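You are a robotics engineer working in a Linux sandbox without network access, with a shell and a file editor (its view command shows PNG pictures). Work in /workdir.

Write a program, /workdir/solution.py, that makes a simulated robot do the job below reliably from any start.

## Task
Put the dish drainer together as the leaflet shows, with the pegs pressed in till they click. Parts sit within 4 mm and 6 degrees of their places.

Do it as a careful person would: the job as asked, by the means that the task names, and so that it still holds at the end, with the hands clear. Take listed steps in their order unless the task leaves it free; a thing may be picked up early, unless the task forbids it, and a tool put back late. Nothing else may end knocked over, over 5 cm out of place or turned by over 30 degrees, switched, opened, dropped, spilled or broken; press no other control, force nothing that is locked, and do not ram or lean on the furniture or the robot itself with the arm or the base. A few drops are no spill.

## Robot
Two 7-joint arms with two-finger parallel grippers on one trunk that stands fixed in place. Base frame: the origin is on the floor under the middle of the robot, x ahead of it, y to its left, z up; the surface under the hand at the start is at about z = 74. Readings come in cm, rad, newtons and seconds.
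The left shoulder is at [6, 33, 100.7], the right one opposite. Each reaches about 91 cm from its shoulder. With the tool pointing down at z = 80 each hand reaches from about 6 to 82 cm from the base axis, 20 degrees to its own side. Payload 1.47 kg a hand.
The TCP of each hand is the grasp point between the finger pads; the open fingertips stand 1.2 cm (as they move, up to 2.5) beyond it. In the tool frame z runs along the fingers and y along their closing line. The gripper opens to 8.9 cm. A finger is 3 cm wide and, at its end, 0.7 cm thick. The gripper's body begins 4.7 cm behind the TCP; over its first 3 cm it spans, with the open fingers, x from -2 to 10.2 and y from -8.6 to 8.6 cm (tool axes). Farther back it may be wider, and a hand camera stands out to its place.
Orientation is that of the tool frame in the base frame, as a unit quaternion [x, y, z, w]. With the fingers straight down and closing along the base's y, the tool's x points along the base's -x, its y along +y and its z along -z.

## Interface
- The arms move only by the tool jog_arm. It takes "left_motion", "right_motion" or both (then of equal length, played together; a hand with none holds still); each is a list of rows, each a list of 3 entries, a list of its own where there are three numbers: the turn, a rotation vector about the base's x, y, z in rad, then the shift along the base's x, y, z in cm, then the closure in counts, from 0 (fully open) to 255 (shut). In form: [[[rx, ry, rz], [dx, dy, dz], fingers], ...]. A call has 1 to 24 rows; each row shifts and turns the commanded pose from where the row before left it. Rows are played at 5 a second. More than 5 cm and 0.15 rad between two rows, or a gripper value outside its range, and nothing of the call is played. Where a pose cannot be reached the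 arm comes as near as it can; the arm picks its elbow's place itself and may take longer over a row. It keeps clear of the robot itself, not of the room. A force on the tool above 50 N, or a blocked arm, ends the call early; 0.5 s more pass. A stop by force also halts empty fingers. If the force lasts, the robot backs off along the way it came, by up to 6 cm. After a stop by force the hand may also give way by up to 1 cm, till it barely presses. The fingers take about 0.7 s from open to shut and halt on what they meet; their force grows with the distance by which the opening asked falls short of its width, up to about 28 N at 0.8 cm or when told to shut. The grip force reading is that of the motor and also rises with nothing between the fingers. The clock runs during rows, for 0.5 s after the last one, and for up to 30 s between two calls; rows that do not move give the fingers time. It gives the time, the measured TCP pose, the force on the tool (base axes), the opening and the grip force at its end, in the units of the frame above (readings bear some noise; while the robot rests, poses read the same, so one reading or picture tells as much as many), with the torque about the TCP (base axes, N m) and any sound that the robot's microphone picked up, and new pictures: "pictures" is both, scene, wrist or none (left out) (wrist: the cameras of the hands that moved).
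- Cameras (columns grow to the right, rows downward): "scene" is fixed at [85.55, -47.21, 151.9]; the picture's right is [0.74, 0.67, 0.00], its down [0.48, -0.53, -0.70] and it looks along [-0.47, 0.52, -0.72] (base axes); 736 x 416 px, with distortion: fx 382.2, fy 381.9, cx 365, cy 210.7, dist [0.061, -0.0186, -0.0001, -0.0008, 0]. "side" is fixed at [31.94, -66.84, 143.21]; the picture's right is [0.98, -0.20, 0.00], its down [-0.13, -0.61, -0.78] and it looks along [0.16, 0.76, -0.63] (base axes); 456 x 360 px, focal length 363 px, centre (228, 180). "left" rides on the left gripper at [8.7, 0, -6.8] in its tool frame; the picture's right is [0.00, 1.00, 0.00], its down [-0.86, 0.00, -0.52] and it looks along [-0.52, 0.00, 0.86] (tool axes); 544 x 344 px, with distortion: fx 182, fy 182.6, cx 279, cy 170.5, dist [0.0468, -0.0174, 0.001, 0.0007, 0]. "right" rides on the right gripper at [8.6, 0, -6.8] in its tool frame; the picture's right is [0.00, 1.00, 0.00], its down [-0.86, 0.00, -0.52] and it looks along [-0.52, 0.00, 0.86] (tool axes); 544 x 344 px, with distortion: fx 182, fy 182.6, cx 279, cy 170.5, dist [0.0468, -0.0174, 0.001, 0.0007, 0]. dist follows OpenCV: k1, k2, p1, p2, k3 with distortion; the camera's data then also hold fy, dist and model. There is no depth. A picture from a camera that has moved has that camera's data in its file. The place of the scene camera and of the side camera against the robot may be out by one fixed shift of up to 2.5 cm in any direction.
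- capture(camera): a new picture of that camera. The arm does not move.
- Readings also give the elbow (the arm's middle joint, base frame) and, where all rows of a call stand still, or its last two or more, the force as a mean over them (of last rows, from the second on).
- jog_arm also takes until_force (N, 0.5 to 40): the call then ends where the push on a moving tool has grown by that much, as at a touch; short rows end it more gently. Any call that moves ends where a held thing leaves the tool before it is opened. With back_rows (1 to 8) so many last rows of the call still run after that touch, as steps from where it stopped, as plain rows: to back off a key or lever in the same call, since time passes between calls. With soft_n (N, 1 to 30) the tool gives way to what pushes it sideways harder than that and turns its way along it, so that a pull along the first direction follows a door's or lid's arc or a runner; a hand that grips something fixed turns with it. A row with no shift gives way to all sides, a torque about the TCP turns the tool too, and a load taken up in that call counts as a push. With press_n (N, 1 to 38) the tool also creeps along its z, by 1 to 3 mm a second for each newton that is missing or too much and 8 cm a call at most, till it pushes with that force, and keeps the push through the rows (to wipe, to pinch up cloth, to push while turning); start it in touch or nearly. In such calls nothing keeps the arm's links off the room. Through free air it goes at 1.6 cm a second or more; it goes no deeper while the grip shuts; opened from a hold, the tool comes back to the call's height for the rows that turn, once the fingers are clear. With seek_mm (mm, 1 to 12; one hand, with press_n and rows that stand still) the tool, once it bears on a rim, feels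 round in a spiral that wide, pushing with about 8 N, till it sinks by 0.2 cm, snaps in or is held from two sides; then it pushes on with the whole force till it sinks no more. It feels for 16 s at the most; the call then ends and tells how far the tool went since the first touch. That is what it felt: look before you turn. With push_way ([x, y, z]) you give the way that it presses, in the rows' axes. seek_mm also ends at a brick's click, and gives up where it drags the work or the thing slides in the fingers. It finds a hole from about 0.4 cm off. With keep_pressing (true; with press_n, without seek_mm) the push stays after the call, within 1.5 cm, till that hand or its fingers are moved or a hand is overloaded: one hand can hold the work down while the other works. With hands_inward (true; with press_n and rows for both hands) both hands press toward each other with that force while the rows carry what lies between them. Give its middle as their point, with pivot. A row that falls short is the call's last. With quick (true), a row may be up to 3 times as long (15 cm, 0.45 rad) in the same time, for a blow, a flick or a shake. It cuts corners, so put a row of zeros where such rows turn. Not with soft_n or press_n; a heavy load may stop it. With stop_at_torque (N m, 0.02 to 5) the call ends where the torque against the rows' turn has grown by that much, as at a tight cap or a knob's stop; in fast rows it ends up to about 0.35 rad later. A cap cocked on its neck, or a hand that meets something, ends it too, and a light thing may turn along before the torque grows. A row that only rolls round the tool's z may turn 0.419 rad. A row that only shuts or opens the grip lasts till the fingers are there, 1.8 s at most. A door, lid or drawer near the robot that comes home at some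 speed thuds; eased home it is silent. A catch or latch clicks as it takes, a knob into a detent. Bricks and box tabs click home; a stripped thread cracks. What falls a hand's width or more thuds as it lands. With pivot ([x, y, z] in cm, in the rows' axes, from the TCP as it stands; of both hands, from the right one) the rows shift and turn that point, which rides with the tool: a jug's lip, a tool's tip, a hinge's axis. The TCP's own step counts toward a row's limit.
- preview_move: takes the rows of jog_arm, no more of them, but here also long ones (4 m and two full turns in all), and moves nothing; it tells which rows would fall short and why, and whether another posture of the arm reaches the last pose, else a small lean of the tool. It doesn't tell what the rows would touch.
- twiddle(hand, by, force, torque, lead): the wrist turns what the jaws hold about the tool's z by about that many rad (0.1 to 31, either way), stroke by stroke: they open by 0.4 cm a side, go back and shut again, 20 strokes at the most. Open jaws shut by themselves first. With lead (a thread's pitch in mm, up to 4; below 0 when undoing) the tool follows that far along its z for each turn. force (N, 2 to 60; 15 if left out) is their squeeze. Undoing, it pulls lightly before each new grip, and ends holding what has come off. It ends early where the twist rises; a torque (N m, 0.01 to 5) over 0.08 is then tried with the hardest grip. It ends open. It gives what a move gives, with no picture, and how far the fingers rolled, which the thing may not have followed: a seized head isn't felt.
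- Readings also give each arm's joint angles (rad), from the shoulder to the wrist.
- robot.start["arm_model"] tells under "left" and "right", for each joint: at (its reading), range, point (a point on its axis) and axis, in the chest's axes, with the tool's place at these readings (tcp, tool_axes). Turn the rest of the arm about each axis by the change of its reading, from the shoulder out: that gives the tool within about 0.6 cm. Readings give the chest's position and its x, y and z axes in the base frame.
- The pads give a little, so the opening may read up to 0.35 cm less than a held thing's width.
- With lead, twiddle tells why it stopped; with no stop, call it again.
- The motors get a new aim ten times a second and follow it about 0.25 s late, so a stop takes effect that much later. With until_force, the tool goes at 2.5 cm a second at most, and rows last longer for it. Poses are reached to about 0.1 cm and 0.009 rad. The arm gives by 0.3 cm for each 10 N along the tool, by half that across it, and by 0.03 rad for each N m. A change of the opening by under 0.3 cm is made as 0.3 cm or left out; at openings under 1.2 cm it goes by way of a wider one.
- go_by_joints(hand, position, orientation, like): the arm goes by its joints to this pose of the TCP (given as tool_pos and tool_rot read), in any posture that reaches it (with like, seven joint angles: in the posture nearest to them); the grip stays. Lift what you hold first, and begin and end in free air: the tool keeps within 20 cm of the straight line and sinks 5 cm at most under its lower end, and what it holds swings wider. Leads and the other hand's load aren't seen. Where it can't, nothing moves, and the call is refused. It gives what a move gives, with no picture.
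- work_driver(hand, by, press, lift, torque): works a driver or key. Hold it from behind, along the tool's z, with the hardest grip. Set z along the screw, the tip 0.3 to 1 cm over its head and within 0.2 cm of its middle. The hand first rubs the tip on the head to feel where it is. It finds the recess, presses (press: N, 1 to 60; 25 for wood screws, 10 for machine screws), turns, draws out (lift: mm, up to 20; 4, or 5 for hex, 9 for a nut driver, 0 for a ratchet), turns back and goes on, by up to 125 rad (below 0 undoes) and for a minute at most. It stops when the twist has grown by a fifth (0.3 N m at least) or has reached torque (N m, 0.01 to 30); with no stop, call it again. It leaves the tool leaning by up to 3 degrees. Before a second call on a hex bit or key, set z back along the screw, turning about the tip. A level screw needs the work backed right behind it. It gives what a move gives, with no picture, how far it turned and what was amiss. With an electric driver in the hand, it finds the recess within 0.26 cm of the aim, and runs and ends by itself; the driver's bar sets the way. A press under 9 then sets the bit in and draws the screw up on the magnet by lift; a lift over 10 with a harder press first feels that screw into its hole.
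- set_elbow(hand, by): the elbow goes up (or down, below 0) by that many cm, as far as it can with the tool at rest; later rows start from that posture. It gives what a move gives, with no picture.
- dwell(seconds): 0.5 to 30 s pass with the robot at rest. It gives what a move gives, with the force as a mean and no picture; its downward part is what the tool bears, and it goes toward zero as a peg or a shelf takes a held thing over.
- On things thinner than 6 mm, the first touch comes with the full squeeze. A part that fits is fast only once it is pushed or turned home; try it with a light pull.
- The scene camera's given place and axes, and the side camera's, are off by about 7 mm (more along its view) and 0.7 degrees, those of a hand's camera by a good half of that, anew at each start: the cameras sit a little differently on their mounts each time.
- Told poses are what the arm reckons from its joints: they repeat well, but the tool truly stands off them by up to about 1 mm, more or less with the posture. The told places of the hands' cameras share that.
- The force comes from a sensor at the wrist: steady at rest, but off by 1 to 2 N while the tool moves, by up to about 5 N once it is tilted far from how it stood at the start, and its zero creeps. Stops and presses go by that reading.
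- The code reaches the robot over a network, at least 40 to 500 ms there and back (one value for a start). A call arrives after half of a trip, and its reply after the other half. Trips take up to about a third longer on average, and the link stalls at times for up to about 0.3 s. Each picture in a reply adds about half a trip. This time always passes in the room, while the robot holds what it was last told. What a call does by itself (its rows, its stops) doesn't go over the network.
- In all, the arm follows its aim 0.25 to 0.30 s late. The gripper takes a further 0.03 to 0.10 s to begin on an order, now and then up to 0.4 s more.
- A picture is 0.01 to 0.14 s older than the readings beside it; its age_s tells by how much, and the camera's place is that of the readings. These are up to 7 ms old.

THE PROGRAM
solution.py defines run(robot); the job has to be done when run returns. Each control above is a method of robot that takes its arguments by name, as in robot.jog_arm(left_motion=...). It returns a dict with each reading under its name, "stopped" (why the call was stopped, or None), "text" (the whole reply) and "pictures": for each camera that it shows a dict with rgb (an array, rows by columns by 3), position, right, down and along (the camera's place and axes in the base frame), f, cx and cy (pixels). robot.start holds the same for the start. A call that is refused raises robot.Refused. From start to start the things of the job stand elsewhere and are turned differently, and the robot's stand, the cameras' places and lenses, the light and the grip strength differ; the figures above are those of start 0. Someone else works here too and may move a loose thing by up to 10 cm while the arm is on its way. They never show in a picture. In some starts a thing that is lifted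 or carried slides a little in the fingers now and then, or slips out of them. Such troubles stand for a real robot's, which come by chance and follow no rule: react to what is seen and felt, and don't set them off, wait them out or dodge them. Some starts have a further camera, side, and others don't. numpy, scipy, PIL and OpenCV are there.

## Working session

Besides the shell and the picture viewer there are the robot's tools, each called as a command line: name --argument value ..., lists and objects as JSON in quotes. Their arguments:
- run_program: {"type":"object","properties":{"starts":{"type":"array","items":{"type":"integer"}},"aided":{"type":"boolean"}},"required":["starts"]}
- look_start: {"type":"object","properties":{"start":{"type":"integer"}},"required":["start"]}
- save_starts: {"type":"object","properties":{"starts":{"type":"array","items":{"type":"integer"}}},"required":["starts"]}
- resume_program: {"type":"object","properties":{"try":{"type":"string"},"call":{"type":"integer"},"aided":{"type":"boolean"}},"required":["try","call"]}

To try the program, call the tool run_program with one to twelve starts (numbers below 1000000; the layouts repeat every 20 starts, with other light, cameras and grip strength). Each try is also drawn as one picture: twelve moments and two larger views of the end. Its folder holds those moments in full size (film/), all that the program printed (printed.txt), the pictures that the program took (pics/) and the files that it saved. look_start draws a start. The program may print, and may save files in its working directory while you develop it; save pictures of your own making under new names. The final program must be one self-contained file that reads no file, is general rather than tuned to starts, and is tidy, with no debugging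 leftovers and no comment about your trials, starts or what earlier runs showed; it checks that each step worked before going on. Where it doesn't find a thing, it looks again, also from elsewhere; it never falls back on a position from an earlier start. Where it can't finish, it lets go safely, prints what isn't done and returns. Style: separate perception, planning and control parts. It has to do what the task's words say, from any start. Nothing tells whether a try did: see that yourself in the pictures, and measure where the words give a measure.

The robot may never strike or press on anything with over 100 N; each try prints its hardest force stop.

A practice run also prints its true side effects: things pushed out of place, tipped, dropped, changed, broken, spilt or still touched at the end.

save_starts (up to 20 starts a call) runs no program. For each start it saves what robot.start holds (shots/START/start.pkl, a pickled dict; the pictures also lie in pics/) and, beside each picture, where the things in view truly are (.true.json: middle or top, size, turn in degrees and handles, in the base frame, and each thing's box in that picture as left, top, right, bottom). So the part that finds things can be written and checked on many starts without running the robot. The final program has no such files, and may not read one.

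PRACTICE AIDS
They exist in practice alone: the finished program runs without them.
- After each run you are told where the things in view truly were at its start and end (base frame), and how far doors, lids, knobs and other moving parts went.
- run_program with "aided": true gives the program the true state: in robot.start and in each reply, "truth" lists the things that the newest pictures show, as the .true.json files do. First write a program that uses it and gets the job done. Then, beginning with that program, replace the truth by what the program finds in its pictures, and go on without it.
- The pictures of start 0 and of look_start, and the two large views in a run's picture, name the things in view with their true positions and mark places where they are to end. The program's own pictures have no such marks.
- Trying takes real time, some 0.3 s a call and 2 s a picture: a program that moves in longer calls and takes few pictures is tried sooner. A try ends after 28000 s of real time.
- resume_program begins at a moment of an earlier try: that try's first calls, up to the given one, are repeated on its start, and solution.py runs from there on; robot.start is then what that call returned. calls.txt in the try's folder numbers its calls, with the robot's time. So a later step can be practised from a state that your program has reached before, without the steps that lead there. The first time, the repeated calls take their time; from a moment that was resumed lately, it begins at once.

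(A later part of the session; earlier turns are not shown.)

```bash
cd /workdir && cat src/a_geom.py src/b_kit.py
```

```text
"""Assembles the dish drainer in the leaflet's order: spout, tall hoops, low hoops, cup, divider, pegs.

Sections: geometry, the kit and the gripper (models), perception, planning, control, the job.
Lengths are in cm. A pose is a 4 x 4 matrix in the robot's base frame.
"""
import copy
import functools
import itertools
import math
from dataclasses import dataclass, field, replace

import cv2
import numpy as np
from scipy import ndimage
from scipy.spatial import cKDTree
from scipy.spatial.transform import Rotation


# ======================================================================================== geometry

UP = np.array([0.0, 0.0, 1.0])
inv = np.linalg.inv
norm = np.linalg.norm


def rotation(vector):
    return cv2.Rodrigues(np.asarray(vector, float))[0]


def rotvec(matrix):
    return Rotation.from_matrix(matrix[:3, :3]).as_rotvec()


def frame(matrix=np.eye(3), origin=(0, 0, 0)):
    pose = np.eye(4)
    pose[:3, :3], pose[:3, 3] = matrix, origin
    return pose


def shift(x=0.0, y=0.0, z=0.0):
    return frame(origin=(x, y, z))


def turn(axis, degrees):
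    return frame(rotation(np.eye(3)["xyz".index(axis)] * math.radians(degrees)))


def upright(x, y, z, yaw):
    return shift(x, y, z) @ turn("z", yaw)


def nudge(six):
    """The small pose change given by a rotation vector and a shift."""
    return frame(rotation(six[:3]), six[3:])


def carry(pose, points):
    return np.asarray(points, float) @ pose[:3, :3].T + pose[:3, 3]


def raised(pose, height):
    return shift(z=height) @ pose


def yaw_of(pose):
    return math.degrees(math.atan2(pose[1, 0], pose[0, 0]))


def tilt_of(pose):
    return math.degrees(math.acos(np.clip(pose[2, 2], -1, 1)))


def angle_between(a, b):
    return math.degrees(norm(rotvec(a @ inv(b))))


def gap(a, b):
    return norm(a[:3, 3] - b[:3, 3])


def unit(vectors):
    return vectors / np.maximum(norm(vectors, axis=-1, keepdims=True), 1e-9)


def grid(*axes):
    return np.array(list(itertools.product(*axes)), float)


def span(low, high, step):
    return np.linspace(low, high, max(2, math.ceil(abs(high - low) / step) + 1))


def box_skin(xs, ys, zs, step=0.5, lid=True):
    """Points on the four sides of a box, and on its top if it has a lid."""
    points = grid(span(*xs, step), span(*ys, step), span(*zs, step))
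    return points[np.isin(points[:, 0], xs) | np.isin(points[:, 1], ys) | lid & (points[:, 2] == zs[1])]


def ring(radius, z, count=16):
    a = np.arange(count) * 2 * math.pi / count
    return np.c_[radius * np.cos(a), radius * np.sin(a), np.full(count, z)]


def box_distance(points, boxes):
    """Distance of each point from the nearest of some axis-aligned boxes (rows of low and high corner)."""
    outside = np.maximum(boxes[None, :, 0] - points[:, None], points[:, None] - boxes[None, :, 1])
    return norm(np.maximum(outside, 0), axis=2).min(axis=1)


def distances(points, cloud):
    """Distance of each point from the nearest point of a cloud."""
    return cKDTree(cloud).query(points)[0]

# ========================================================================= the kit and the gripper
# A part's frame has its origin in the middle of its underside, z up, and y the way the fingers close on it.

@dataclass(eq=False)
class Kind:
    name: str
    shade: str                  # what it looks like
    size: tuple                 # along x, y, z
    pieces: list                # convex pieces whose union gives the outline
    cloud: np.ndarray           # surface points, for clearance
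    core: np.ndarray            # points within the outline, for searching
    turns: tuple                # turns about z that leave the part looking the same
    entry: float                # how far it sinks from first meeting its seat till it is home
    hold: tuple                 # the point that goes between the pads for fitting it
    width: float                # between the pads there
    depths: tuple               # how far the fingertips may pass that point, best first
    pinches: list               # (point, axis, width) wherever it can be gripped; the pads close along the axis,
    rod: bool = False           # or across it if the part is a round rod

    @property
    def middle(self):
        return np.array([0, 0, self.size[2] / 2])


WALL = 0.28                     # of the cup and of the spout
WIRE_RADIUS = 0.3
HOOP_BEND = 2.0


def pinches(xs, ys, zs, axis, width):
    return [(point, np.eye(3)["xyz".index(axis)], width) for point in grid(xs, ys, zs)]


def prism(outline_xz, y_low, y_high):
    return np.array([(x, y, z) for x, z in outline_xz for y in (y_low, y_high)], float)


def hoop_kind(name, half_span, height):
    top, bend = height - WIRE_RADIUS, HOOP_BEND
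    leg = [(half_span, 0, z) for z in span(0, top - bend, 0.5)[:-1]]
    arc = [(half_span - bend + bend * math.cos(a), 0, top - bend + bend * math.sin(a)) for a in span(0, math.pi / 2, 0.25)[:-1]]
    half = np.array(leg + arc + [(x, 0, top) for x in span(half_span - bend, 0, 0.5)])
    wire = np.r_[half, half[-2::-1] * (-1, 1, 1)]
    straight_bar = half_span - bend - 1.0
    return Kind(name, "chrome", (2 * (half_span + WIRE_RADIUS), 0.6, height), [wire],
                cloud=np.concatenate([wire + (0, y, z) for y, z in ((WIRE_RADIUS, 0), (-WIRE_RADIUS, 0), (0, WIRE_RADIUS))]),
                core=wire, turns=(0, 180), entry=1.9, hold=(0, 0, top), width=0.6, depths=(1.8, 1.4, 1.0), rod=True,
                pinches=(pinches((-half_span, half_span), (0,), span(0.6, top - bend - 1.0, 1.2), "z", 0.6)
                         + pinches(span(-straight_bar, straight_bar, 1.3), (0,), (top,), "x", 0.6)))


def spout_kind():
    wall = [(-2.7, 0), (2.7, 0), (2.7, 0.9), (0.2, 2.05), (-2.7, 2.05)]
    ear = [(-2.7, 0), (-2.35, 0), (-2.35, 2.05), (-2.7, 2.05)]
    pieces = [grid((-2.7, 2.7), (-1.7, 1.7), (0, 0.3)), prism(wall, 1.4, 1.7), prism(wall, -1.7, -1.4),
              prism(ear, 1.4, 2.4), prism(ear, -2.4, -1.4)]
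    cloud = grid(span(-2.7, 2.7, 0.45), span(-1.7, 1.7, 0.45), span(0, 2.1, 0.45))
    cloud = cloud[((abs(cloud[:, 1]) == 1.7) | (cloud[:, 2] == 0)) & (cloud[:, 2] < 2.35 - 0.46 * cloud[:, 0])]
    core = grid(span(-2.4, 2.4, 0.6), span(-1.4, 1.4, 0.7), (0.3, 1.0, 1.7))
    return Kind("spout", "green", (5.4, 4.8, 2.2), pieces, cloud=np.r_[cloud, grid((-2.7, -2.4), (-2.4, 2.4), span(0, 2.1, 0.45))],
                core=np.r_[core[core[:, 2] < 2.0 - 0.46 * core[:, 0]], grid((-2.5,), (-2.1, 2.1), (0.3, 1.0, 1.7))],
                turns=(0,), entry=2.3, hold=(0.3, 0, 1.3), width=3.4, depths=(1.0, 0.6, 0.2),
                pinches=(pinches((-0.4, 0.4, 1.2), (0,), (0.6, 1.2), "y", 3.4) + pinches((-0.4, 0.4, 1.2), (-1.55, 1.55), (1.3,), "y", WALL)
                         + pinches((0,), (0,), (0.3,), "x", 5.4) + pinches((-1.2,), (-1.4, 1.4), (1.03,), "z", 2.05)
                         + pinches((-2.0, 2.0), (0,), (0.15,), "z", WALL)))


def cup_kind():
    corner = 0.6
    outline = np.concatenate([ring(corner, 0)[np.arange(4 * k, 4 * k + 5) % 16] + (sx * (4.5 - corner), sy * (2.8 - corner), 0)
                              for k, (sx, sy) in enumerate(((1, 1), (-1, 1), (-1, -1), (1, -1)))])
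    return Kind("cup", "green", (9.0, 5.6, 9.5), [np.r_[outline, outline + 9.45 * UP]],
                cloud=box_skin((-4.5, 4.5), (-2.8, 2.8), (9.5, 0)), core=box_skin((-4.1, 4.1), (-2.4, 2.4), (0.4, 9.1), 1.0),
                turns=(0, 180), entry=1.6, hold=(0, 0, 7.8), width=5.6, depths=(1.6, 0.8),
                pinches=(pinches((-2.5, 0, 2.5), (0,), (1.7, 4.75, 7.8), "y", 5.6)
                         + pinches((-4.36, 4.36), (-0.6, 0, 0.6), (8.9,), "x", WALL) + pinches((-2.3, 2.3), (-2.66, 2.66), (8.9,), "y", WALL)))


def divider_kind():
    plate = [(-2.38, 0), (2.38, 0), (2.38, 8.9), (1.35, 9.45), (-1.35, 9.45), (-2.38, 8.9)]
    tab = [(-1.35, 8.0), (1.35, 8.0), (1.35, 10.85), (1.0, 11.15), (-1.0, 11.15), (-1.35, 10.85)]
    return Kind("divider", "cream", (4.8, 0.3, 11.2), [prism(plate, -0.15, 0.15), prism(tab, -0.15, 0.15)],
                cloud=np.r_[box_skin((-2.4, 2.4), (-0.15, 0.15), (0, 9.0)), box_skin((-1.4, 1.4), (-0.15, 0.15), (9.0, 11.2))],
                core=np.r_[grid(span(-2.1, 2.1, 0.7), (0,), span(0.3, 8.7, 0.7)), grid(span(-1, 1, 0.7), (0,), (9.4, 10.1, 10.8))],
                turns=(0, 180), entry=9.2, hold=(0, 0, 10.3), width=0.3, depths=(1.3, 0.7, 0.3),
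                pinches=(pinches((0,), (0,), span(0.8, 8.0, 1.2), "x", 4.76) + pinches((0,), (0,), (11.0,), "x", 2.7)
                         + pinches((-1.5, 1.5), (0,), (1.0, 4.5, 8.0), "y", 0.3) + pinches((0,), (0,), (0.9, 10.3), "y", 0.3)))


def peg_kind():
    pieces = [np.r_[ring(0.3, 0), ring(0.4, 0.15), ring(0.4, 1.7)],
              np.r_[ring(0.95, 1.6), ring(0.95, 1.85), ring(0.65, 2.3)],
              np.r_[ring(0.66, 1.7), ring(0.6, 10.8), ring(0.45, 11.2), ring(0.2, 11.4)]]
    return Kind("peg", "green", (1.9, 1.9, 11.4), pieces,
                cloud=np.concatenate([ring(0.65 if z > 1.5 else 0.4, z, 6) for z in span(0, 11.4, 0.6)] + [ring(0.95, 1.7, 10)]),
                core=np.concatenate([grid((0,), (0,), span(0.2, 11.2, 0.5)), ring(0.7, 1.8, 4)] + [ring(0.35, z, 3) for z in span(2.5, 10.5, 1)]),
                turns=tuple(range(0, 360, 30)), entry=1.6, hold=(0, 0, 9.7), width=1.25, depths=(1.4,), rod=True,
                pinches=pinches((0,), (0,), span(4.0, 10.4, 1.1), "z", 1.25))


SPOUT, CUP, DIVIDER, PEG = spout_kind(), cup_kind(), divider_kind(), peg_kind()
TALL_HOOP, LOW_HOOP = hoop_kind("tall hoop", 5.5, 9.8), hoop_kind("low hoop", 3.8, 6.4)
HOOPS = (TALL_HOOP, LOW_HOOP)

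# The drainer's base: its x points to the end with the notch and the cup's collar.
BASE_HALF = (16.0, 10.5)
BASE_FLOOR, BASE_RIM, COLLAR_TOP, BORE_TOP, SOCKET_TOP = 0.88, 3.2, 2.4, 2.6, 2.8
TALL_XS, LOW_XS, PEG_XS = (-13.5, -9.9, -6.3, -2.7), (0.9, 4.5), (-11.5, -3.0, 5.5)
HOOP_Y, PEG_Y, NOTCH_Y = 3.0, -7.47, -5.5
COLLAR = (11.2, 4.2)
BORES = np.r_[grid(TALL_XS, (HOOP_Y + 5.5, HOOP_Y - 5.5), (BORE_TOP,)),
              grid(LOW_XS, (HOOP_Y + 3.8, HOOP_Y - 3.8), (BORE_TOP,)), grid(PEG_XS, (PEG_Y,), (BORE_TOP,))]
BORE_RADII = np.array([0.36] * 12 + [0.46] * 3)

# The leaflet's steps: each part with its seat in the base's frame.
STEPS = ([(SPOUT, upright(17.9, NOTCH_Y, 1.0, 0))]
         + [(TALL_HOOP, upright(x, HOOP_Y, BASE_FLOOR, 90)) for x in TALL_XS]
         + [(LOW_HOOP, upright(x, HOOP_Y, BASE_FLOOR, 90)) for x in LOW_XS]
         + [(CUP, upright(*COLLAR, BASE_FLOOR, 90)), (DIVIDER, upright(*COLLAR, 1.3, 0))]
         + [(PEG, upright(x, PEG_Y, 1.3, 0)) for x in PEG_XS])


def base_cloud():
    walls = box_skin((-BASE_HALF[0], BASE_HALF[0]), (-BASE_HALF[1], BASE_HALF[1]), (0, BASE_RIM), 0.6, lid=False)
    walls = walls[(walls[:, 0] < BASE_HALF[0]) | (abs(walls[:, 1] - NOTCH_Y) > 1.8)]
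    sockets = [ring(radius + 0.4, z, 8) + (x, y, 0) for (x, y, _), radius in zip(BORES, BORE_RADII) for z in (1.8, SOCKET_TOP)]
    collar = box_skin((-3.15, 3.15), (-4.85, 4.85), (1.6, COLLAR_TOP), 0.6, lid=False) + (*COLLAR, 0)
    return np.concatenate([walls, collar] + sockets)


BASE_CLOUD = base_cloud()


def rectangle_marks(centre, half, z, corner, step):
    """Rows of a point on a level rectangle's sides, away from the corners, and the outward direction there."""
    marks = []
    for axis, sign in itertools.product((0, 1), (1, -1)):
        out, along = sign * np.eye(3)[axis], np.eye(3)[1 - axis]
        marks += [((*centre, z) + half[axis] * out + t * along, out)
                  for t in span(corner - half[1 - axis], half[1 - axis] - corner, step)]
    return np.array(marks)


# The light top faces of the rim and of the collar.
RIM_LINE, COLLAR_LINE = ((0, 0), (15.82, 10.28), BASE_RIM + 0.05), (COLLAR, (3.05, 4.75), COLLAR_TOP)
BASE_LINES = np.r_[rectangle_marks(*RIM_LINE, 1.5, 1.0), rectangle_marks(*COLLAR_LINE, 0.9, 1.0)]
BASE_LINES = BASE_LINES[(BASE_LINES[:, 0, 0] < 15.5) | (abs(BASE_LINES[:, 0, 1] - NOTCH_Y) > 3.2)]
BASE_GLINTS = np.concatenate([rectangle_marks(*line, 0.2, 0.3)[:, 0] for line in (RIM_LINE, COLLAR_LINE)]
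                             + [ring(radius + 0.2, 0.1, 10) + bore for bore, radius in zip(BORES, BORE_RADII)])

# The two boards that the parts come on: x along the long side, pointing away from the robot.
BOARD_HALF, BOARD_TOP = (15.0, 11.5), 0.9
BOARD_EDGES = rectangle_marks((0, 0), BOARD_HALF, BOARD_TOP, 0.8, 1.0)
HOOP_SLOTS = [upright(x, y, BOARD_TOP, 0) for x in (-7.6, 7.6) for y in (-7.5, 0, 7.5)]
DIVIDER_SLOT = upright(-9.97, -5.5, BOARD_TOP, 90)
PEG_HOLDERS = [upright(11.02, y, BOARD_TOP + 0.2, 0) for y in (8.0, 1.5, -5.0)]
HOOP_RAILS = np.concatenate([carry(slot, box_skin((-6.7, 6.7), (-0.9, 0.9), (0, 2.4), 0.7)) for slot in HOOP_SLOTS])
CUP_BOARD_HOLDERS = np.concatenate([carry(DIVIDER_SLOT, box_skin((-2.8, 2.8), (-0.7, 0.7), (0, 2.5)))]
                                   + [carry(holder, box_skin((-0.9, 0.9), (-0.9, 0.9), (0, 1.8))) for holder in PEG_HOLDERS])

# The leaflet leans back from its foot; x points away from the robot.
LEAFLET_CLOUD = np.array([(0.59 * s, y, 0.81 * s) for s in span(0, 33, 1.0) for y in span(-21.5, 21.5, 1.0)])
LEAFLET_TILES = [np.array([(0.59 * s, y, 0.81 * s) for s in (low, low + 6) for y in (left, left + 7.5)])
                 for low in range(-1, 30, 6) for left in np.arange(-22.5, 22, 7.5)]

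LEAFLET_HEIGHT, PARTS_HEIGHT = 27.0, 12.6

FULL_OPENING = 8.9
CAMERA_IN_TOOL = np.array([8.65, 0.0, -6.8])
CAMERA_LEAN = 31.0
WRIST_SWEEP = np.r_[ring(12.5, -21, 12), ring(12.5, -28, 12)]      # the wrist joint stands off the tool's axis, to any side


def fingertip(opening):
    """How far the fingertips stand beyond the TCP."""
    return math.sqrt(5.2 ** 2 - (opening / 2 - 1) ** 2) - 2.7


def gripper_boxes(opening):
    """The hand as boxes in the tool frame."""
    inner, tip = opening / 2, fingertip(opening)
    knee = np.array([inner + 1.4, tip - 4.6])
    corner = np.array([np.interp(opening, (0.7, 4.6, 8.9), values) for values in ((5.7, 7.3, 8.8), (-4.0, -5.3, -7.3))])
    side = [((-1.5, inner, tip - 1.0), (1.5, inner + 0.75, tip)), ((-1.5, inner, -5.0), (1.5, inner + 1.4, tip - 1.0))]
    for k in range(6):
        (y0, z0), y1 = knee + (corner - knee) * k / 6, knee[0] + (corner[0] - knee[0]) * (k + 1) / 6
        side.append(((-1.5, y0, -9.0), (1.5, y1, z0)))
    other = [((low[0], -high[1], low[2]), (high[0], -low[1], high[2])) for low, high in side]
    body = [((-2.4, -5.4, -8.0), (2.4, 5.4, -4.7)), ((-3.8, -5.4, -19.0), (3.8, 5.4, -8.0)),
            ((-6.2, -1.6, -13.3), (-3.0, 1.6, -7.6)), ((-5.5, -5.5, -32.0), (5.5, 5.5, -19.0)),
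            ((3.5, -1.0, -13.2), (8.0, 1.0, -9.0)), ((7.0, -1.8, -10.7), (10.9, 1.8, -6.3))]
    return np.array(side + other + body)


def hand_cloud(opening):
    """Points on the hand's surface in the tool frame, close together on the fingers."""
    return np.concatenate([box_skin(*box.T, 0.6 if box[1, 2] > -2 else 1.5) for box in gripper_boxes(opening)])


@dataclass(eq=False)
class Part:
    kind: Kind
    pose: np.ndarray
    seat: np.ndarray = None     # its pose in the base's frame, once it is fitted
    in_holder: bool = False

    @property
    def centre(self):
        return carry(self.pose, self.kind.middle)

    @property
    def astray(self):
        """True for a loose part that doesn't stand as it was laid out."""
        return self.seat is None and not self.in_holder and (self.kind not in (CUP, SPOUT) or tilt_of(self.pose) > 30)


@dataclass
class World:
    """What is known of the work table. A part that a hand holds isn't among the parts."""
    table: float = 74.0
    unknown: float = LEAFLET_HEIGHT     # how high things that haven't been found yet may stand
    base: np.ndarray = None
    hoop_board: np.ndarray = None
    cup_board: np.ndarray = None
    leaflet: np.ndarray = None
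    parts: list = field(default_factory=list)

    def move_base(self, pose):
        self.base = self.flat(pose)
        for part in self.seated():
            part.pose = self.base @ part.seat

    def flat(self, pose):
        return upright(*pose[:2, 3], self.table, yaw_of(pose))

    def seated(self):
        return [part for part in self.parts if part.seat is not None]

    def loose(self, *kinds):
        return [part for part in self.parts if part.seat is None and part.kind in kinds]

    def free_bores(self):
        feet = [carry(part.seat, foot) for part in self.seated() if part.kind in (PEG, *HOOPS)
                for foot in (part.kind.pieces[0][0], part.kind.pieces[0][-1])]
        return [k for k, bore in enumerate(BORES) if all(norm((foot - bore)[:2]) > 1 for foot in feet)]

    def floor(self, points, margin=0.0):
        """Height of the surface under each point, or within the margin beside it."""
        height = np.full(len(points), self.table)
        for pose, half, top in ((self.hoop_board, BOARD_HALF, BOARD_TOP), (self.cup_board, BOARD_HALF, BOARD_TOP),
                                (self.base, BASE_HALF, BASE_FLOOR)):
            if pose is not None:
                height[np.all(abs(carry(inv(pose), points)[:, :2]) < np.add(half, margin), axis=1)] = self.table + top
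        return height

    def rested(self, kind, pose):
        """The pose, raised if the part would else reach into the surface under it."""
        points = carry(pose, kind.cloud)
        return raised(pose, np.clip(np.sort(self.floor(points) - points[:, 2])[-4], 0, 0.3))

    def lookalikes(self, kind, but=()):
        """Points on the known things that could be taken for a part of this kind."""
        things = [(part.pose, part.kind.cloud) for part in self.parts if part.kind.shade == kind.shade and part not in but]
        things += [(self.base, BASE_GLINTS)] if kind in HOOPS else []
        return np.concatenate([carry(pose, cloud) for pose, cloud in things] + [np.zeros((0, 3))])

    def part_cloud(self, but=()):
        return np.concatenate([carry(part.pose, part.kind.cloud) for part in self.parts if part not in but] + [np.zeros((1, 3))])

    def obstacles(self, but=()):
        things = [(self.hoop_board, HOOP_RAILS), (self.cup_board, CUP_BOARD_HOLDERS), (self.leaflet, LEAFLET_CLOUD), (self.base, BASE_CLOUD)]
        return np.concatenate([carry(pose, cloud) for pose, cloud in things if pose is not None] + [self.part_cloud(but)])
```

```bash
cd /workdir && sed -n 1,340p src/c_perception.py
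```

```text
# ====================================================================================== perception

WORK_AREA = ((28.0, -55.0), (78.0, 62.0))   # where the base and the boards are sought

# Hues are (ln green/red, ln green/blue).
BASE_HUE, WOOD_HUE = np.array([0.0, 0.05]), np.array([-0.22, 0.42])


def ramp(values, low, high):
    return np.clip((values - low) / (high - low), 0, 1)


@dataclass
class Camera:
    """What has been learnt about a hand's camera."""
    mount: np.ndarray = field(default_factory=lambda: np.eye(4))    # its true pose in the frame of its told pose
    cast: np.ndarray = field(default_factory=lambda: np.zeros(2))   # the hue that it adds
    table: np.ndarray = field(default_factory=lambda: np.zeros(3))  # hue and brightness of the table in its pictures
    calibrated: bool = False


class View:
    """A picture from a hand's camera, with the pose that it was taken from."""

    def __init__(self, picture, tool, opening, camera):
        axes = np.c_[picture["right"], picture["down"], picture["along"]]
        self.told = frame(Rotation.from_matrix(axes).as_matrix(), picture["position"])
        self.camera = camera
        self.focal = np.array([picture["f"], picture.get("fy", picture["f"])])
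        self.centre = np.array([picture["cx"], picture["cy"]])
        self.distortion = picture.get("dist", (0, 0, 0, 0, 0))
        self.rgb = cv2.GaussianBlur(picture["rgb"].astype(np.float32), (0, 0), 0.6)
        self.light = cv2.GaussianBlur(130 * (picture["rgb"] / np.float32(130)) ** 2.2, (0, 0), 0.6)
        self.grey = np.log(self.rgb.mean(axis=2) + 8)
        red, green, blue = np.moveaxis(np.log(self.rgb + 4), -1, 0)
        self.hue = np.stack([green - red, green - blue], -1)
        self.tool = tool
        self.free = np.pad(np.ones(np.array(self.grey.shape) - 4, np.uint8), 2)     # 1 where the picture is of use
        self.free = self.without_hand(tool, gripper_boxes(opening)[:17]).free
        self.shades = {}

    @property
    def eye(self):
        return (self.told @ self.camera.mount)[:3, 3]

    def moved(self, change):
        view = copy.copy(self)
        view.told = change @ self.told
        return view

    def without_solids(self, solids):
        """The view with some convex things, given by their corners, left out."""
        view, covered = copy.copy(self), np.zeros_like(self.free)
        for corners in solids:
            if carry(inv(self.told), corners)[:, 2].max() > 0:
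                cv2.fillConvexPoly(covered, cv2.convexHull(np.clip(self.project(corners), -3000, 3000).astype(np.int32)), 1)
        view.free = self.free * (1 - cv2.dilate(covered, np.ones((5, 5), np.uint8)))
        return view

    def without_hand(self, tool, boxes):
        return self.without_solids([carry(tool, grid(*box.T)) for box in boxes])

    def without(self, points):
        """The view with the things at these points left out."""
        view = copy.copy(self)
        view.free = self.free.copy()
        for (u, v), scale in zip(np.clip(self.project(points), -3000, 3000), self.scale(points)):
            cv2.circle(view.free, (round(u), round(v)), math.ceil(min(0.33 * scale, 12)), 0, -1)
        return view

    def shade(self, name):
        key = (name, *self.camera.cast, *self.camera.table)
        if key not in self.shades:
            self.shades[key] = self.likeness(name)
        return self.shades[key]

    def likeness(self, name):
        """How much each pixel looks like the named stuff, from 0 to 1."""
        hue = self.hue - self.camera.cast
        from_table = norm(cv2.GaussianBlur(self.hue, (0, 0), 1.0) - self.camera.table[:2], axis=2)
        lighter = self.grey - self.camera.table[2]
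        neutral = ramp(norm(hue - BASE_HUE, axis=2), 0.22, 0.15) * ramp(from_table, 0.04, 0.09)
        return {"green": lambda: ramp(hue[..., 0] + 0.5 * hue[..., 1], 0.22, 0.42) * ramp(hue[..., 1], 0.25, 0.45),
                "wood": lambda: ramp(norm(hue - WOOD_HUE, axis=2), 0.36, 0.2) * ramp(hue[..., 0], 0.0, -0.12) * ramp(lighter, -0.7, -0.4),
                "table": lambda: ramp(from_table, 0.1, 0.05) * ramp(abs(lighter), 0.7, 0.5),
                "base": lambda: neutral * ramp(abs(lighter + 0.15), 0.65, 0.5),
                "metal": lambda: ramp(hue[..., 0], -0.16, -0.08) * ramp(from_table, 0.04, 0.09) * ramp(hue[..., 1], 0.45, 0.3),
                "paper": lambda: neutral * ramp(lighter, 0.2, 0.35),
                "chrome": lambda: ramp(self.whiter(7), 0.08, 0.3) * ramp(hue[..., 0], -0.2, -0.12),
                "cream": lambda: ramp(self.whiter(61), 0.2, 0.4) * ramp(hue[..., 0], -0.2, -0.12)}[name]().astype(np.float32)

    def whiter(self, width):
        """By how much things narrower than `width` pixels are whiter than what surrounds them."""
        return cv2.morphologyEx(np.log(self.rgb.min(axis=2) + 15), cv2.MORPH_TOPHAT, cv2.getStructuringElement(cv2.MORPH_ELLIPSE, (width, width)))

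    def scale(self, points):
        """Pixels to the cm at the points."""
        return self.focal[0] / np.maximum(carry(inv(self.told @ self.camera.mount), points)[:, 2], 1.0)

    def project(self, points, mount=None):
        local = carry(inv(self.told @ (self.camera.mount if mount is None else mount)), points)
        x, y = np.moveaxis(local[..., :2] / np.maximum(local[..., 2:], 0.3), -1, 0)
        k1, k2, p1, p2, k3 = self.distortion
        r = np.minimum(x * x + y * y, 3.6)
        gain = 1 + r * (k1 + r * (k2 + r * k3))
        bent = np.stack([x * gain + 2 * p1 * x * y + p2 * (r + 2 * x * x), y * gain + p1 * (r + 2 * y * y) + 2 * p2 * x * y], -1)
        return bent * self.focal + self.centre

    @staticmethod
    def sample(image, pixels):
        if image.ndim == 3:
            return np.stack([View.sample(layer, pixels) for layer in np.moveaxis(image, -1, 0)], -1)
        return ndimage.map_coordinates(image, np.moveaxis(pixels, -1, 0)[::-1], order=1, mode="nearest", output=np.float32)

    def shows(self, points, cloud=None, margin=0.5):
        """Which points lie in the picture, hidden neither by the hand nor by a cloud of surface points."""
        seen = self.sample(self.free, self.project(points)) > 0.99
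        if cloud is not None and len(cloud) and seen.any():
            rays, others = points[seen] - self.eye, cloud - self.eye
            lengths = norm(rays, axis=1)[:, None]
            along = (rays / lengths) @ others.T
            across = (others ** 2).sum(axis=1) - along ** 2
            seen[seen] = ~((across < margin ** 2) & (along > 0) & (along < lengths - 0.3)).any(axis=1)
        return seen


def peaks(rows):
    """Where each row of values has its maximum, between the samples; nan for a maximum at an end."""
    k = rows.argmax(axis=1)
    inner = np.clip(k, 1, rows.shape[1] - 2)
    before, at, after = (rows[np.arange(len(rows)), inner + d] for d in (-1, 0, 1))
    return np.where(k == inner, k + 0.5 * (before - after) / np.minimum(before - 2 * at + after, -1e-9), np.nan)


def square_to(vectors):
    return unit(vectors[:, ::-1] * (1, -1))


# ------------------------------------------------------------------------ fitting a model to pictures

@dataclass
class Marks:
    """Points of a model that were looked for in one view. Each is to lie on a line of the picture."""
    view: View
    points: np.ndarray          # in the model's frame
    pixels: np.ndarray          # a pixel on the line; nan where none was found
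    normals: np.ndarray         # across the line
    noise: float                # in pixels

    def __post_init__(self):
        found = np.isfinite(self.pixels[:, 0])
        self.sought = len(found)
        self.points, self.pixels, self.normals = self.points[found], self.pixels[found], self.normals[found]

    def errors(self, pose, mount=None):
        return ((self.view.project(carry(pose, self.points), mount) - self.pixels) * self.normals).sum(axis=1)


@dataclass
class Fit:
    pose: np.ndarray
    sought: int
    matched: int
    doubt: np.ndarray           # standard deviations of the turn and of the shift, in the model's frame

    @property
    def share(self):
        return self.matched / max(self.sought, 1)


def solve(misfit, state, spread):
    """Robust least squares, with `spread` as the deviations from zero that are to be expected of the state."""
    for _ in range(6):
        errors = misfit(state)
        slopes = np.stack([(misfit(state + 1e-4 * step) - errors) / 1e-4 for step in np.eye(len(state))], axis=1)
        weights = 1 / (1 + (errors / max(1.0, 1.5 * np.median(abs(errors)) if len(errors) else 0)) ** 2)
        normal = slopes.T @ (slopes * weights[:, None]) + np.diag(spread ** -2.0)
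        state = state - np.linalg.solve(normal, slopes.T @ (weights * errors) + state / spread ** 2)
    return state, np.sqrt(np.diag(inv(normal)))


def adjust(pose, sight, spread, reaches):
    """Moves a model till it matches the pictures. `sight(pose, reach)` gives the Marks found within `reach` cm."""
    state = np.zeros(6)
    for reach in reaches:
        marks = sight(pose @ nudge(state), reach)
        state, doubt = solve(lambda x: np.concatenate([m.errors(pose @ nudge(x)) / m.noise for m in marks] + [[]]),
                             state, np.array(spread))
    pose = pose @ nudge(state)
    return Fit(pose, sum(m.sought for m in marks), sum(int((abs(m.errors(pose)) < 1.2).sum()) for m in marks), doubt)


# ---------------------------------------------------------------------------------------- the base

def bore_marks(view, base, bores, reach, cloud=None):
    """The dark bores of the sockets, each as two marks."""
    step, places = 0.06, []
    bores = [k for k, seen in zip(bores, view.shows(carry(base, BORES[bores]), cloud, 0.8)) if seen]
    for k in bores:
        inner, slack = round(1.9 * BORE_RADII[k] / step), round(reach / step)
        ticks = np.arange(-inner - slack, inner + slack + 1) * step
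        offsets = grid(ticks, ticks, (0,)).reshape(len(ticks), len(ticks), 3)
        patch = view.sample(view.grey, view.project(carry(base, BORES[k] + offsets)))
        radius = norm(offsets, axis=2)[slack:-slack, slack:-slack]
        bright, disc = np.clip((radius - BORE_RADII[k]) / 0.25 + 0.5, 0, 1), radius <= inner * step
        match = cv2.matchTemplate(patch, ((bright - bright[disc].mean()) * disc / disc.sum()).astype(np.float32), cv2.TM_CCORR)
        i, j = np.unravel_index(match.argmax(), match.shape)
        window = patch[i:i + len(disc), j:j + len(disc)][disc]
        clear = match[i, j] > 0.02 and np.corrcoef(window, bright[disc])[0, 1] > 0.7
        places.append(BORES[k] + np.r_[peaks(np.stack([match[:, j], match[i]])) - slack, 0] * (step if clear else np.nan))
    pixels = view.project(carry(base, np.reshape(places, (-1, 3))))
    return Marks(view, np.repeat(BORES[bores], 2, axis=0), np.repeat(pixels, 2, axis=0), np.tile(np.eye(2), (len(bores), 1)), 0.4)


def level_profiles(view, image, pose, lines, ticks):
    """Profiles of an image across the level lines of a model, and the lines' normals in the picture."""
    points, out = lines[:, 0], lines[:, 1]
    along = np.cross(UP, out)
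    samples = points[:, None, None] + ticks[:, None, None] * out[:, None, None] + span(-0.4, 0.4, 0.2)[:, None] * along[:, None, None]
    tangents = view.project(carry(pose, points + 0.1 * along)) - view.project(carry(pose, points))
    return view.sample(image, view.project(carry(pose, samples))).mean(axis=2), square_to(tangents)


def rim_marks(view, base, reach, cloud=None):
    """The light top faces of the rim and of the collar."""
    step, side = 0.04, 8
    lines = BASE_LINES[view.shows(carry(base, BASE_LINES[:, 0]), cloud, 0.7)]
    slack = round(reach / step)
    profiles, normals = level_profiles(view, view.grey, base, lines, np.arange(-slack - side, slack + side + 1) * step)
    rise, fall = profiles[:, side:-side] - profiles[:, :-2 * side], profiles[:, side:-side] - profiles[:, 2 * side:]
    ridge = np.minimum(rise, fall) + 0.25 * (rise + fall)
    offsets = np.where(np.minimum(rise, fall).max(axis=1) > 0.03, (peaks(ridge) - slack) * step, np.nan)
    return Marks(view, lines[:, 0], view.project(carry(base, lines[:, 0] + offsets[:, None] * lines[:, 1])), normals, 1.5)


def fit_base(views, base, bores, cloud, load, reaches):
    """Fits the base's pose. `cloud` and `load` (in the tool frame) are points on the things that may hide some of it."""
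    clouds = [cloud if load is None else np.r_[cloud, carry(view.tool, load)] for view in views]

    def sight(pose, reach):
        return ([bore_marks(view, pose, bores, reach, hiding) for view, hiding in zip(views, clouds)]
                + [rim_marks(view, pose, reach, hiding) for view, hiding in zip(views, clouds)])

    return adjust(base, sight, (0.002, 0.002, 0.05, 1.0, 1.0, 0.08), reaches)


def calibrate(views, base):
    """Learns a camera's mount and colour cast from views of the empty base. Gives the base's pose, or None."""
    spread = np.array([0.01, 0.01, 0.01, 0.5, 0.5, 1.0, 0.002, 0.002, 0.1, 2.0, 2.0, 0.3])
    state, camera = np.zeros(12), views[0].camera
    camera.mount = np.eye(4)

    def misfit(x):
        return np.concatenate([m.errors(base @ nudge(x[6:]), nudge(x[:6])) / m.noise for m in marks])

    for reach in (1.0, 0.6, 0.3):
        marks = [bore_marks(view, base @ nudge(state[6:]), range(len(BORES)), reach) for view in views]
        state, doubt = solve(misfit, state, spread)
        camera.mount = nudge(state[:6])
    if (abs(misfit(state)) < 2).sum() < 80:
        return None
    dbg('calib', len(misfit(state)) // 2, np.median(abs(misfit(state))) * 0.4, state, doubt[:6], doubt[11])  #DBG
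    base = base @ nudge(state[6:])
    floor = carry(base, grid(span(-13, 5, 1), (1.5, 3.0, 4.5), (BASE_FLOOR,)))
    camera.cast = np.median(np.concatenate([view.sample(view.hue, view.project(floor[view.shows(floor)])) for view in views]), axis=0) - BASE_HUE
    camera.calibrated = True
    return base


# ------------------------------------------------------------------------------ the boards and parts

STEP = 0.5      # pixels between the samples of a profile


def profiles_across(view, image, pixels, normals, ticks):
    """An image's values along the normals, averaged a little along the line."""
    along = normals[:, ::-1] * (1, -1)
    samples = pixels[:, None, None] + ticks[:, None, None] * normals[:, None, None] + np.array([-1.0, 0, 1])[:, None] * along[:, None, None]
    return view.sample(image, samples).mean(axis=2)


def edge_marks(view, pose, points, normals, reach, shade, noise):
    """Where the picture has an edge near each point, with the named shade (or anything) on its inner side."""
    places = carry(pose, points)
    pixels, reaches = view.project(places), np.maximum(reach * view.scale(places), 1.5)[:, None]
    side, slack = 4, math.ceil(reaches.max(initial=1) / STEP) + 1
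    ticks = np.arange(-slack - side, slack + side + 1) * STEP
    colours, light = (profiles_across(view, image, pixels, normals, ticks) for image in (view.rgb, view.light))
    worth, change = (norm(rows[:, side + 2:2 - side] - rows[:, side - 2:-2 - side], axis=2) for rows in (colours, light))
    worth /= 20 + colours[:, side:-side].mean(axis=2)
    if shade:
        inside = profiles_across(view, view.shade(shade), pixels, normals, ticks)
        worth *= ramp(inside[:, :-2 * side] - inside[:, 2 * side:], 0.1, 0.6)
    worth = np.minimum(worth, 0.3 + 0.1 * worth) * ramp(abs(ticks[side:-side]) / reaches, 3.0, 0) * (abs(ticks[side:-side]) <= reaches)
    near = abs(np.arange(worth.shape[1]) - worth.argmax(axis=1)[:, None]) <= 3
    offsets = np.where(worth.max(axis=1) > 0.04, (peaks(change * near) - slack) * STEP, np.nan)
    return Marks(view, points, pixels + offsets[:, None] * normals, normals, noise)


def fit_board(views, board, cloud=None):
    def sight(pose, reach):
        marks = []
        for view in views:
            points, out = np.moveaxis(BOARD_EDGES[view.shows(carry(pose, BOARD_EDGES[:, 0]), cloud)], 1, 0)
            facing = ((carry(inv(pose), view.eye) - points) * out).sum(axis=1) > 0
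            points = points - facing[:, None] * BOARD_TOP * UP
            pixels = view.project(carry(pose, points))
            normals = square_to(view.project(carry(pose, points + 0.1 * np.cross(UP, out))) - pixels)
            normals *= np.sign(((view.project(carry(pose, points + 0.1 * out)) - pixels) * normals).sum(axis=1))[:, None]
            marks.append(edge_marks(view, pose, points, normals, reach, "wood", 1.0))
        return marks

    return adjust(board, sight, (0.002, 0.002, 0.1, 2.0, 2.0, 0.05), (1.6, 0.8, 0.4))


def outline(view, kind, pose):
    """Points of a solid part that lie on its outline in the picture, and the outline's outward normals."""
    hulls, points, normals = [], [], []
    for piece in kind.pieces:
        pixels = view.project(carry(pose, piece))
        order = cv2.convexHull(pixels.astype(np.float32), returnPoints=False)[:, 0]
        corners, sides = pixels[order], pixels[np.roll(order, -1)] - pixels[order]
        outward = square_to(sides)
        outward *= np.sign(((corners - corners.mean(axis=0)) * outward).sum())
        ends = np.cumsum(norm(sides, axis=1))
        stations = np.linspace(0, ends[-1], int(np.clip(ends[-1] / 2.5, 8, 80)), endpoint=False)
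        k = np.searchsorted(ends, stations)
        back = ((ends[k] - stations) / np.maximum(norm(sides[k], axis=1), 1e-9))[:, None]
        hulls.append((corners, outward))
        points.append(back * piece[order[k]] + (1 - back) * piece[np.roll(order, -1)[k]])
        normals.append(outward[k])
    points, normals = np.concatenate(points), np.concatenate(normals)
    outer = np.ones(len(points), bool)
    for beyond, (corners, outward) in itertools.product((0.7, 2.0), hulls):
        probes = view.project(carry(pose, points)) + beyond * normals
        outer &= (((probes[:, None] - corners) * outward).sum(axis=2) > 0).any(axis=1)
    return points[outer], normals[outer]


def wire_marks(view, kind, pose, reach, cloud, above):
```

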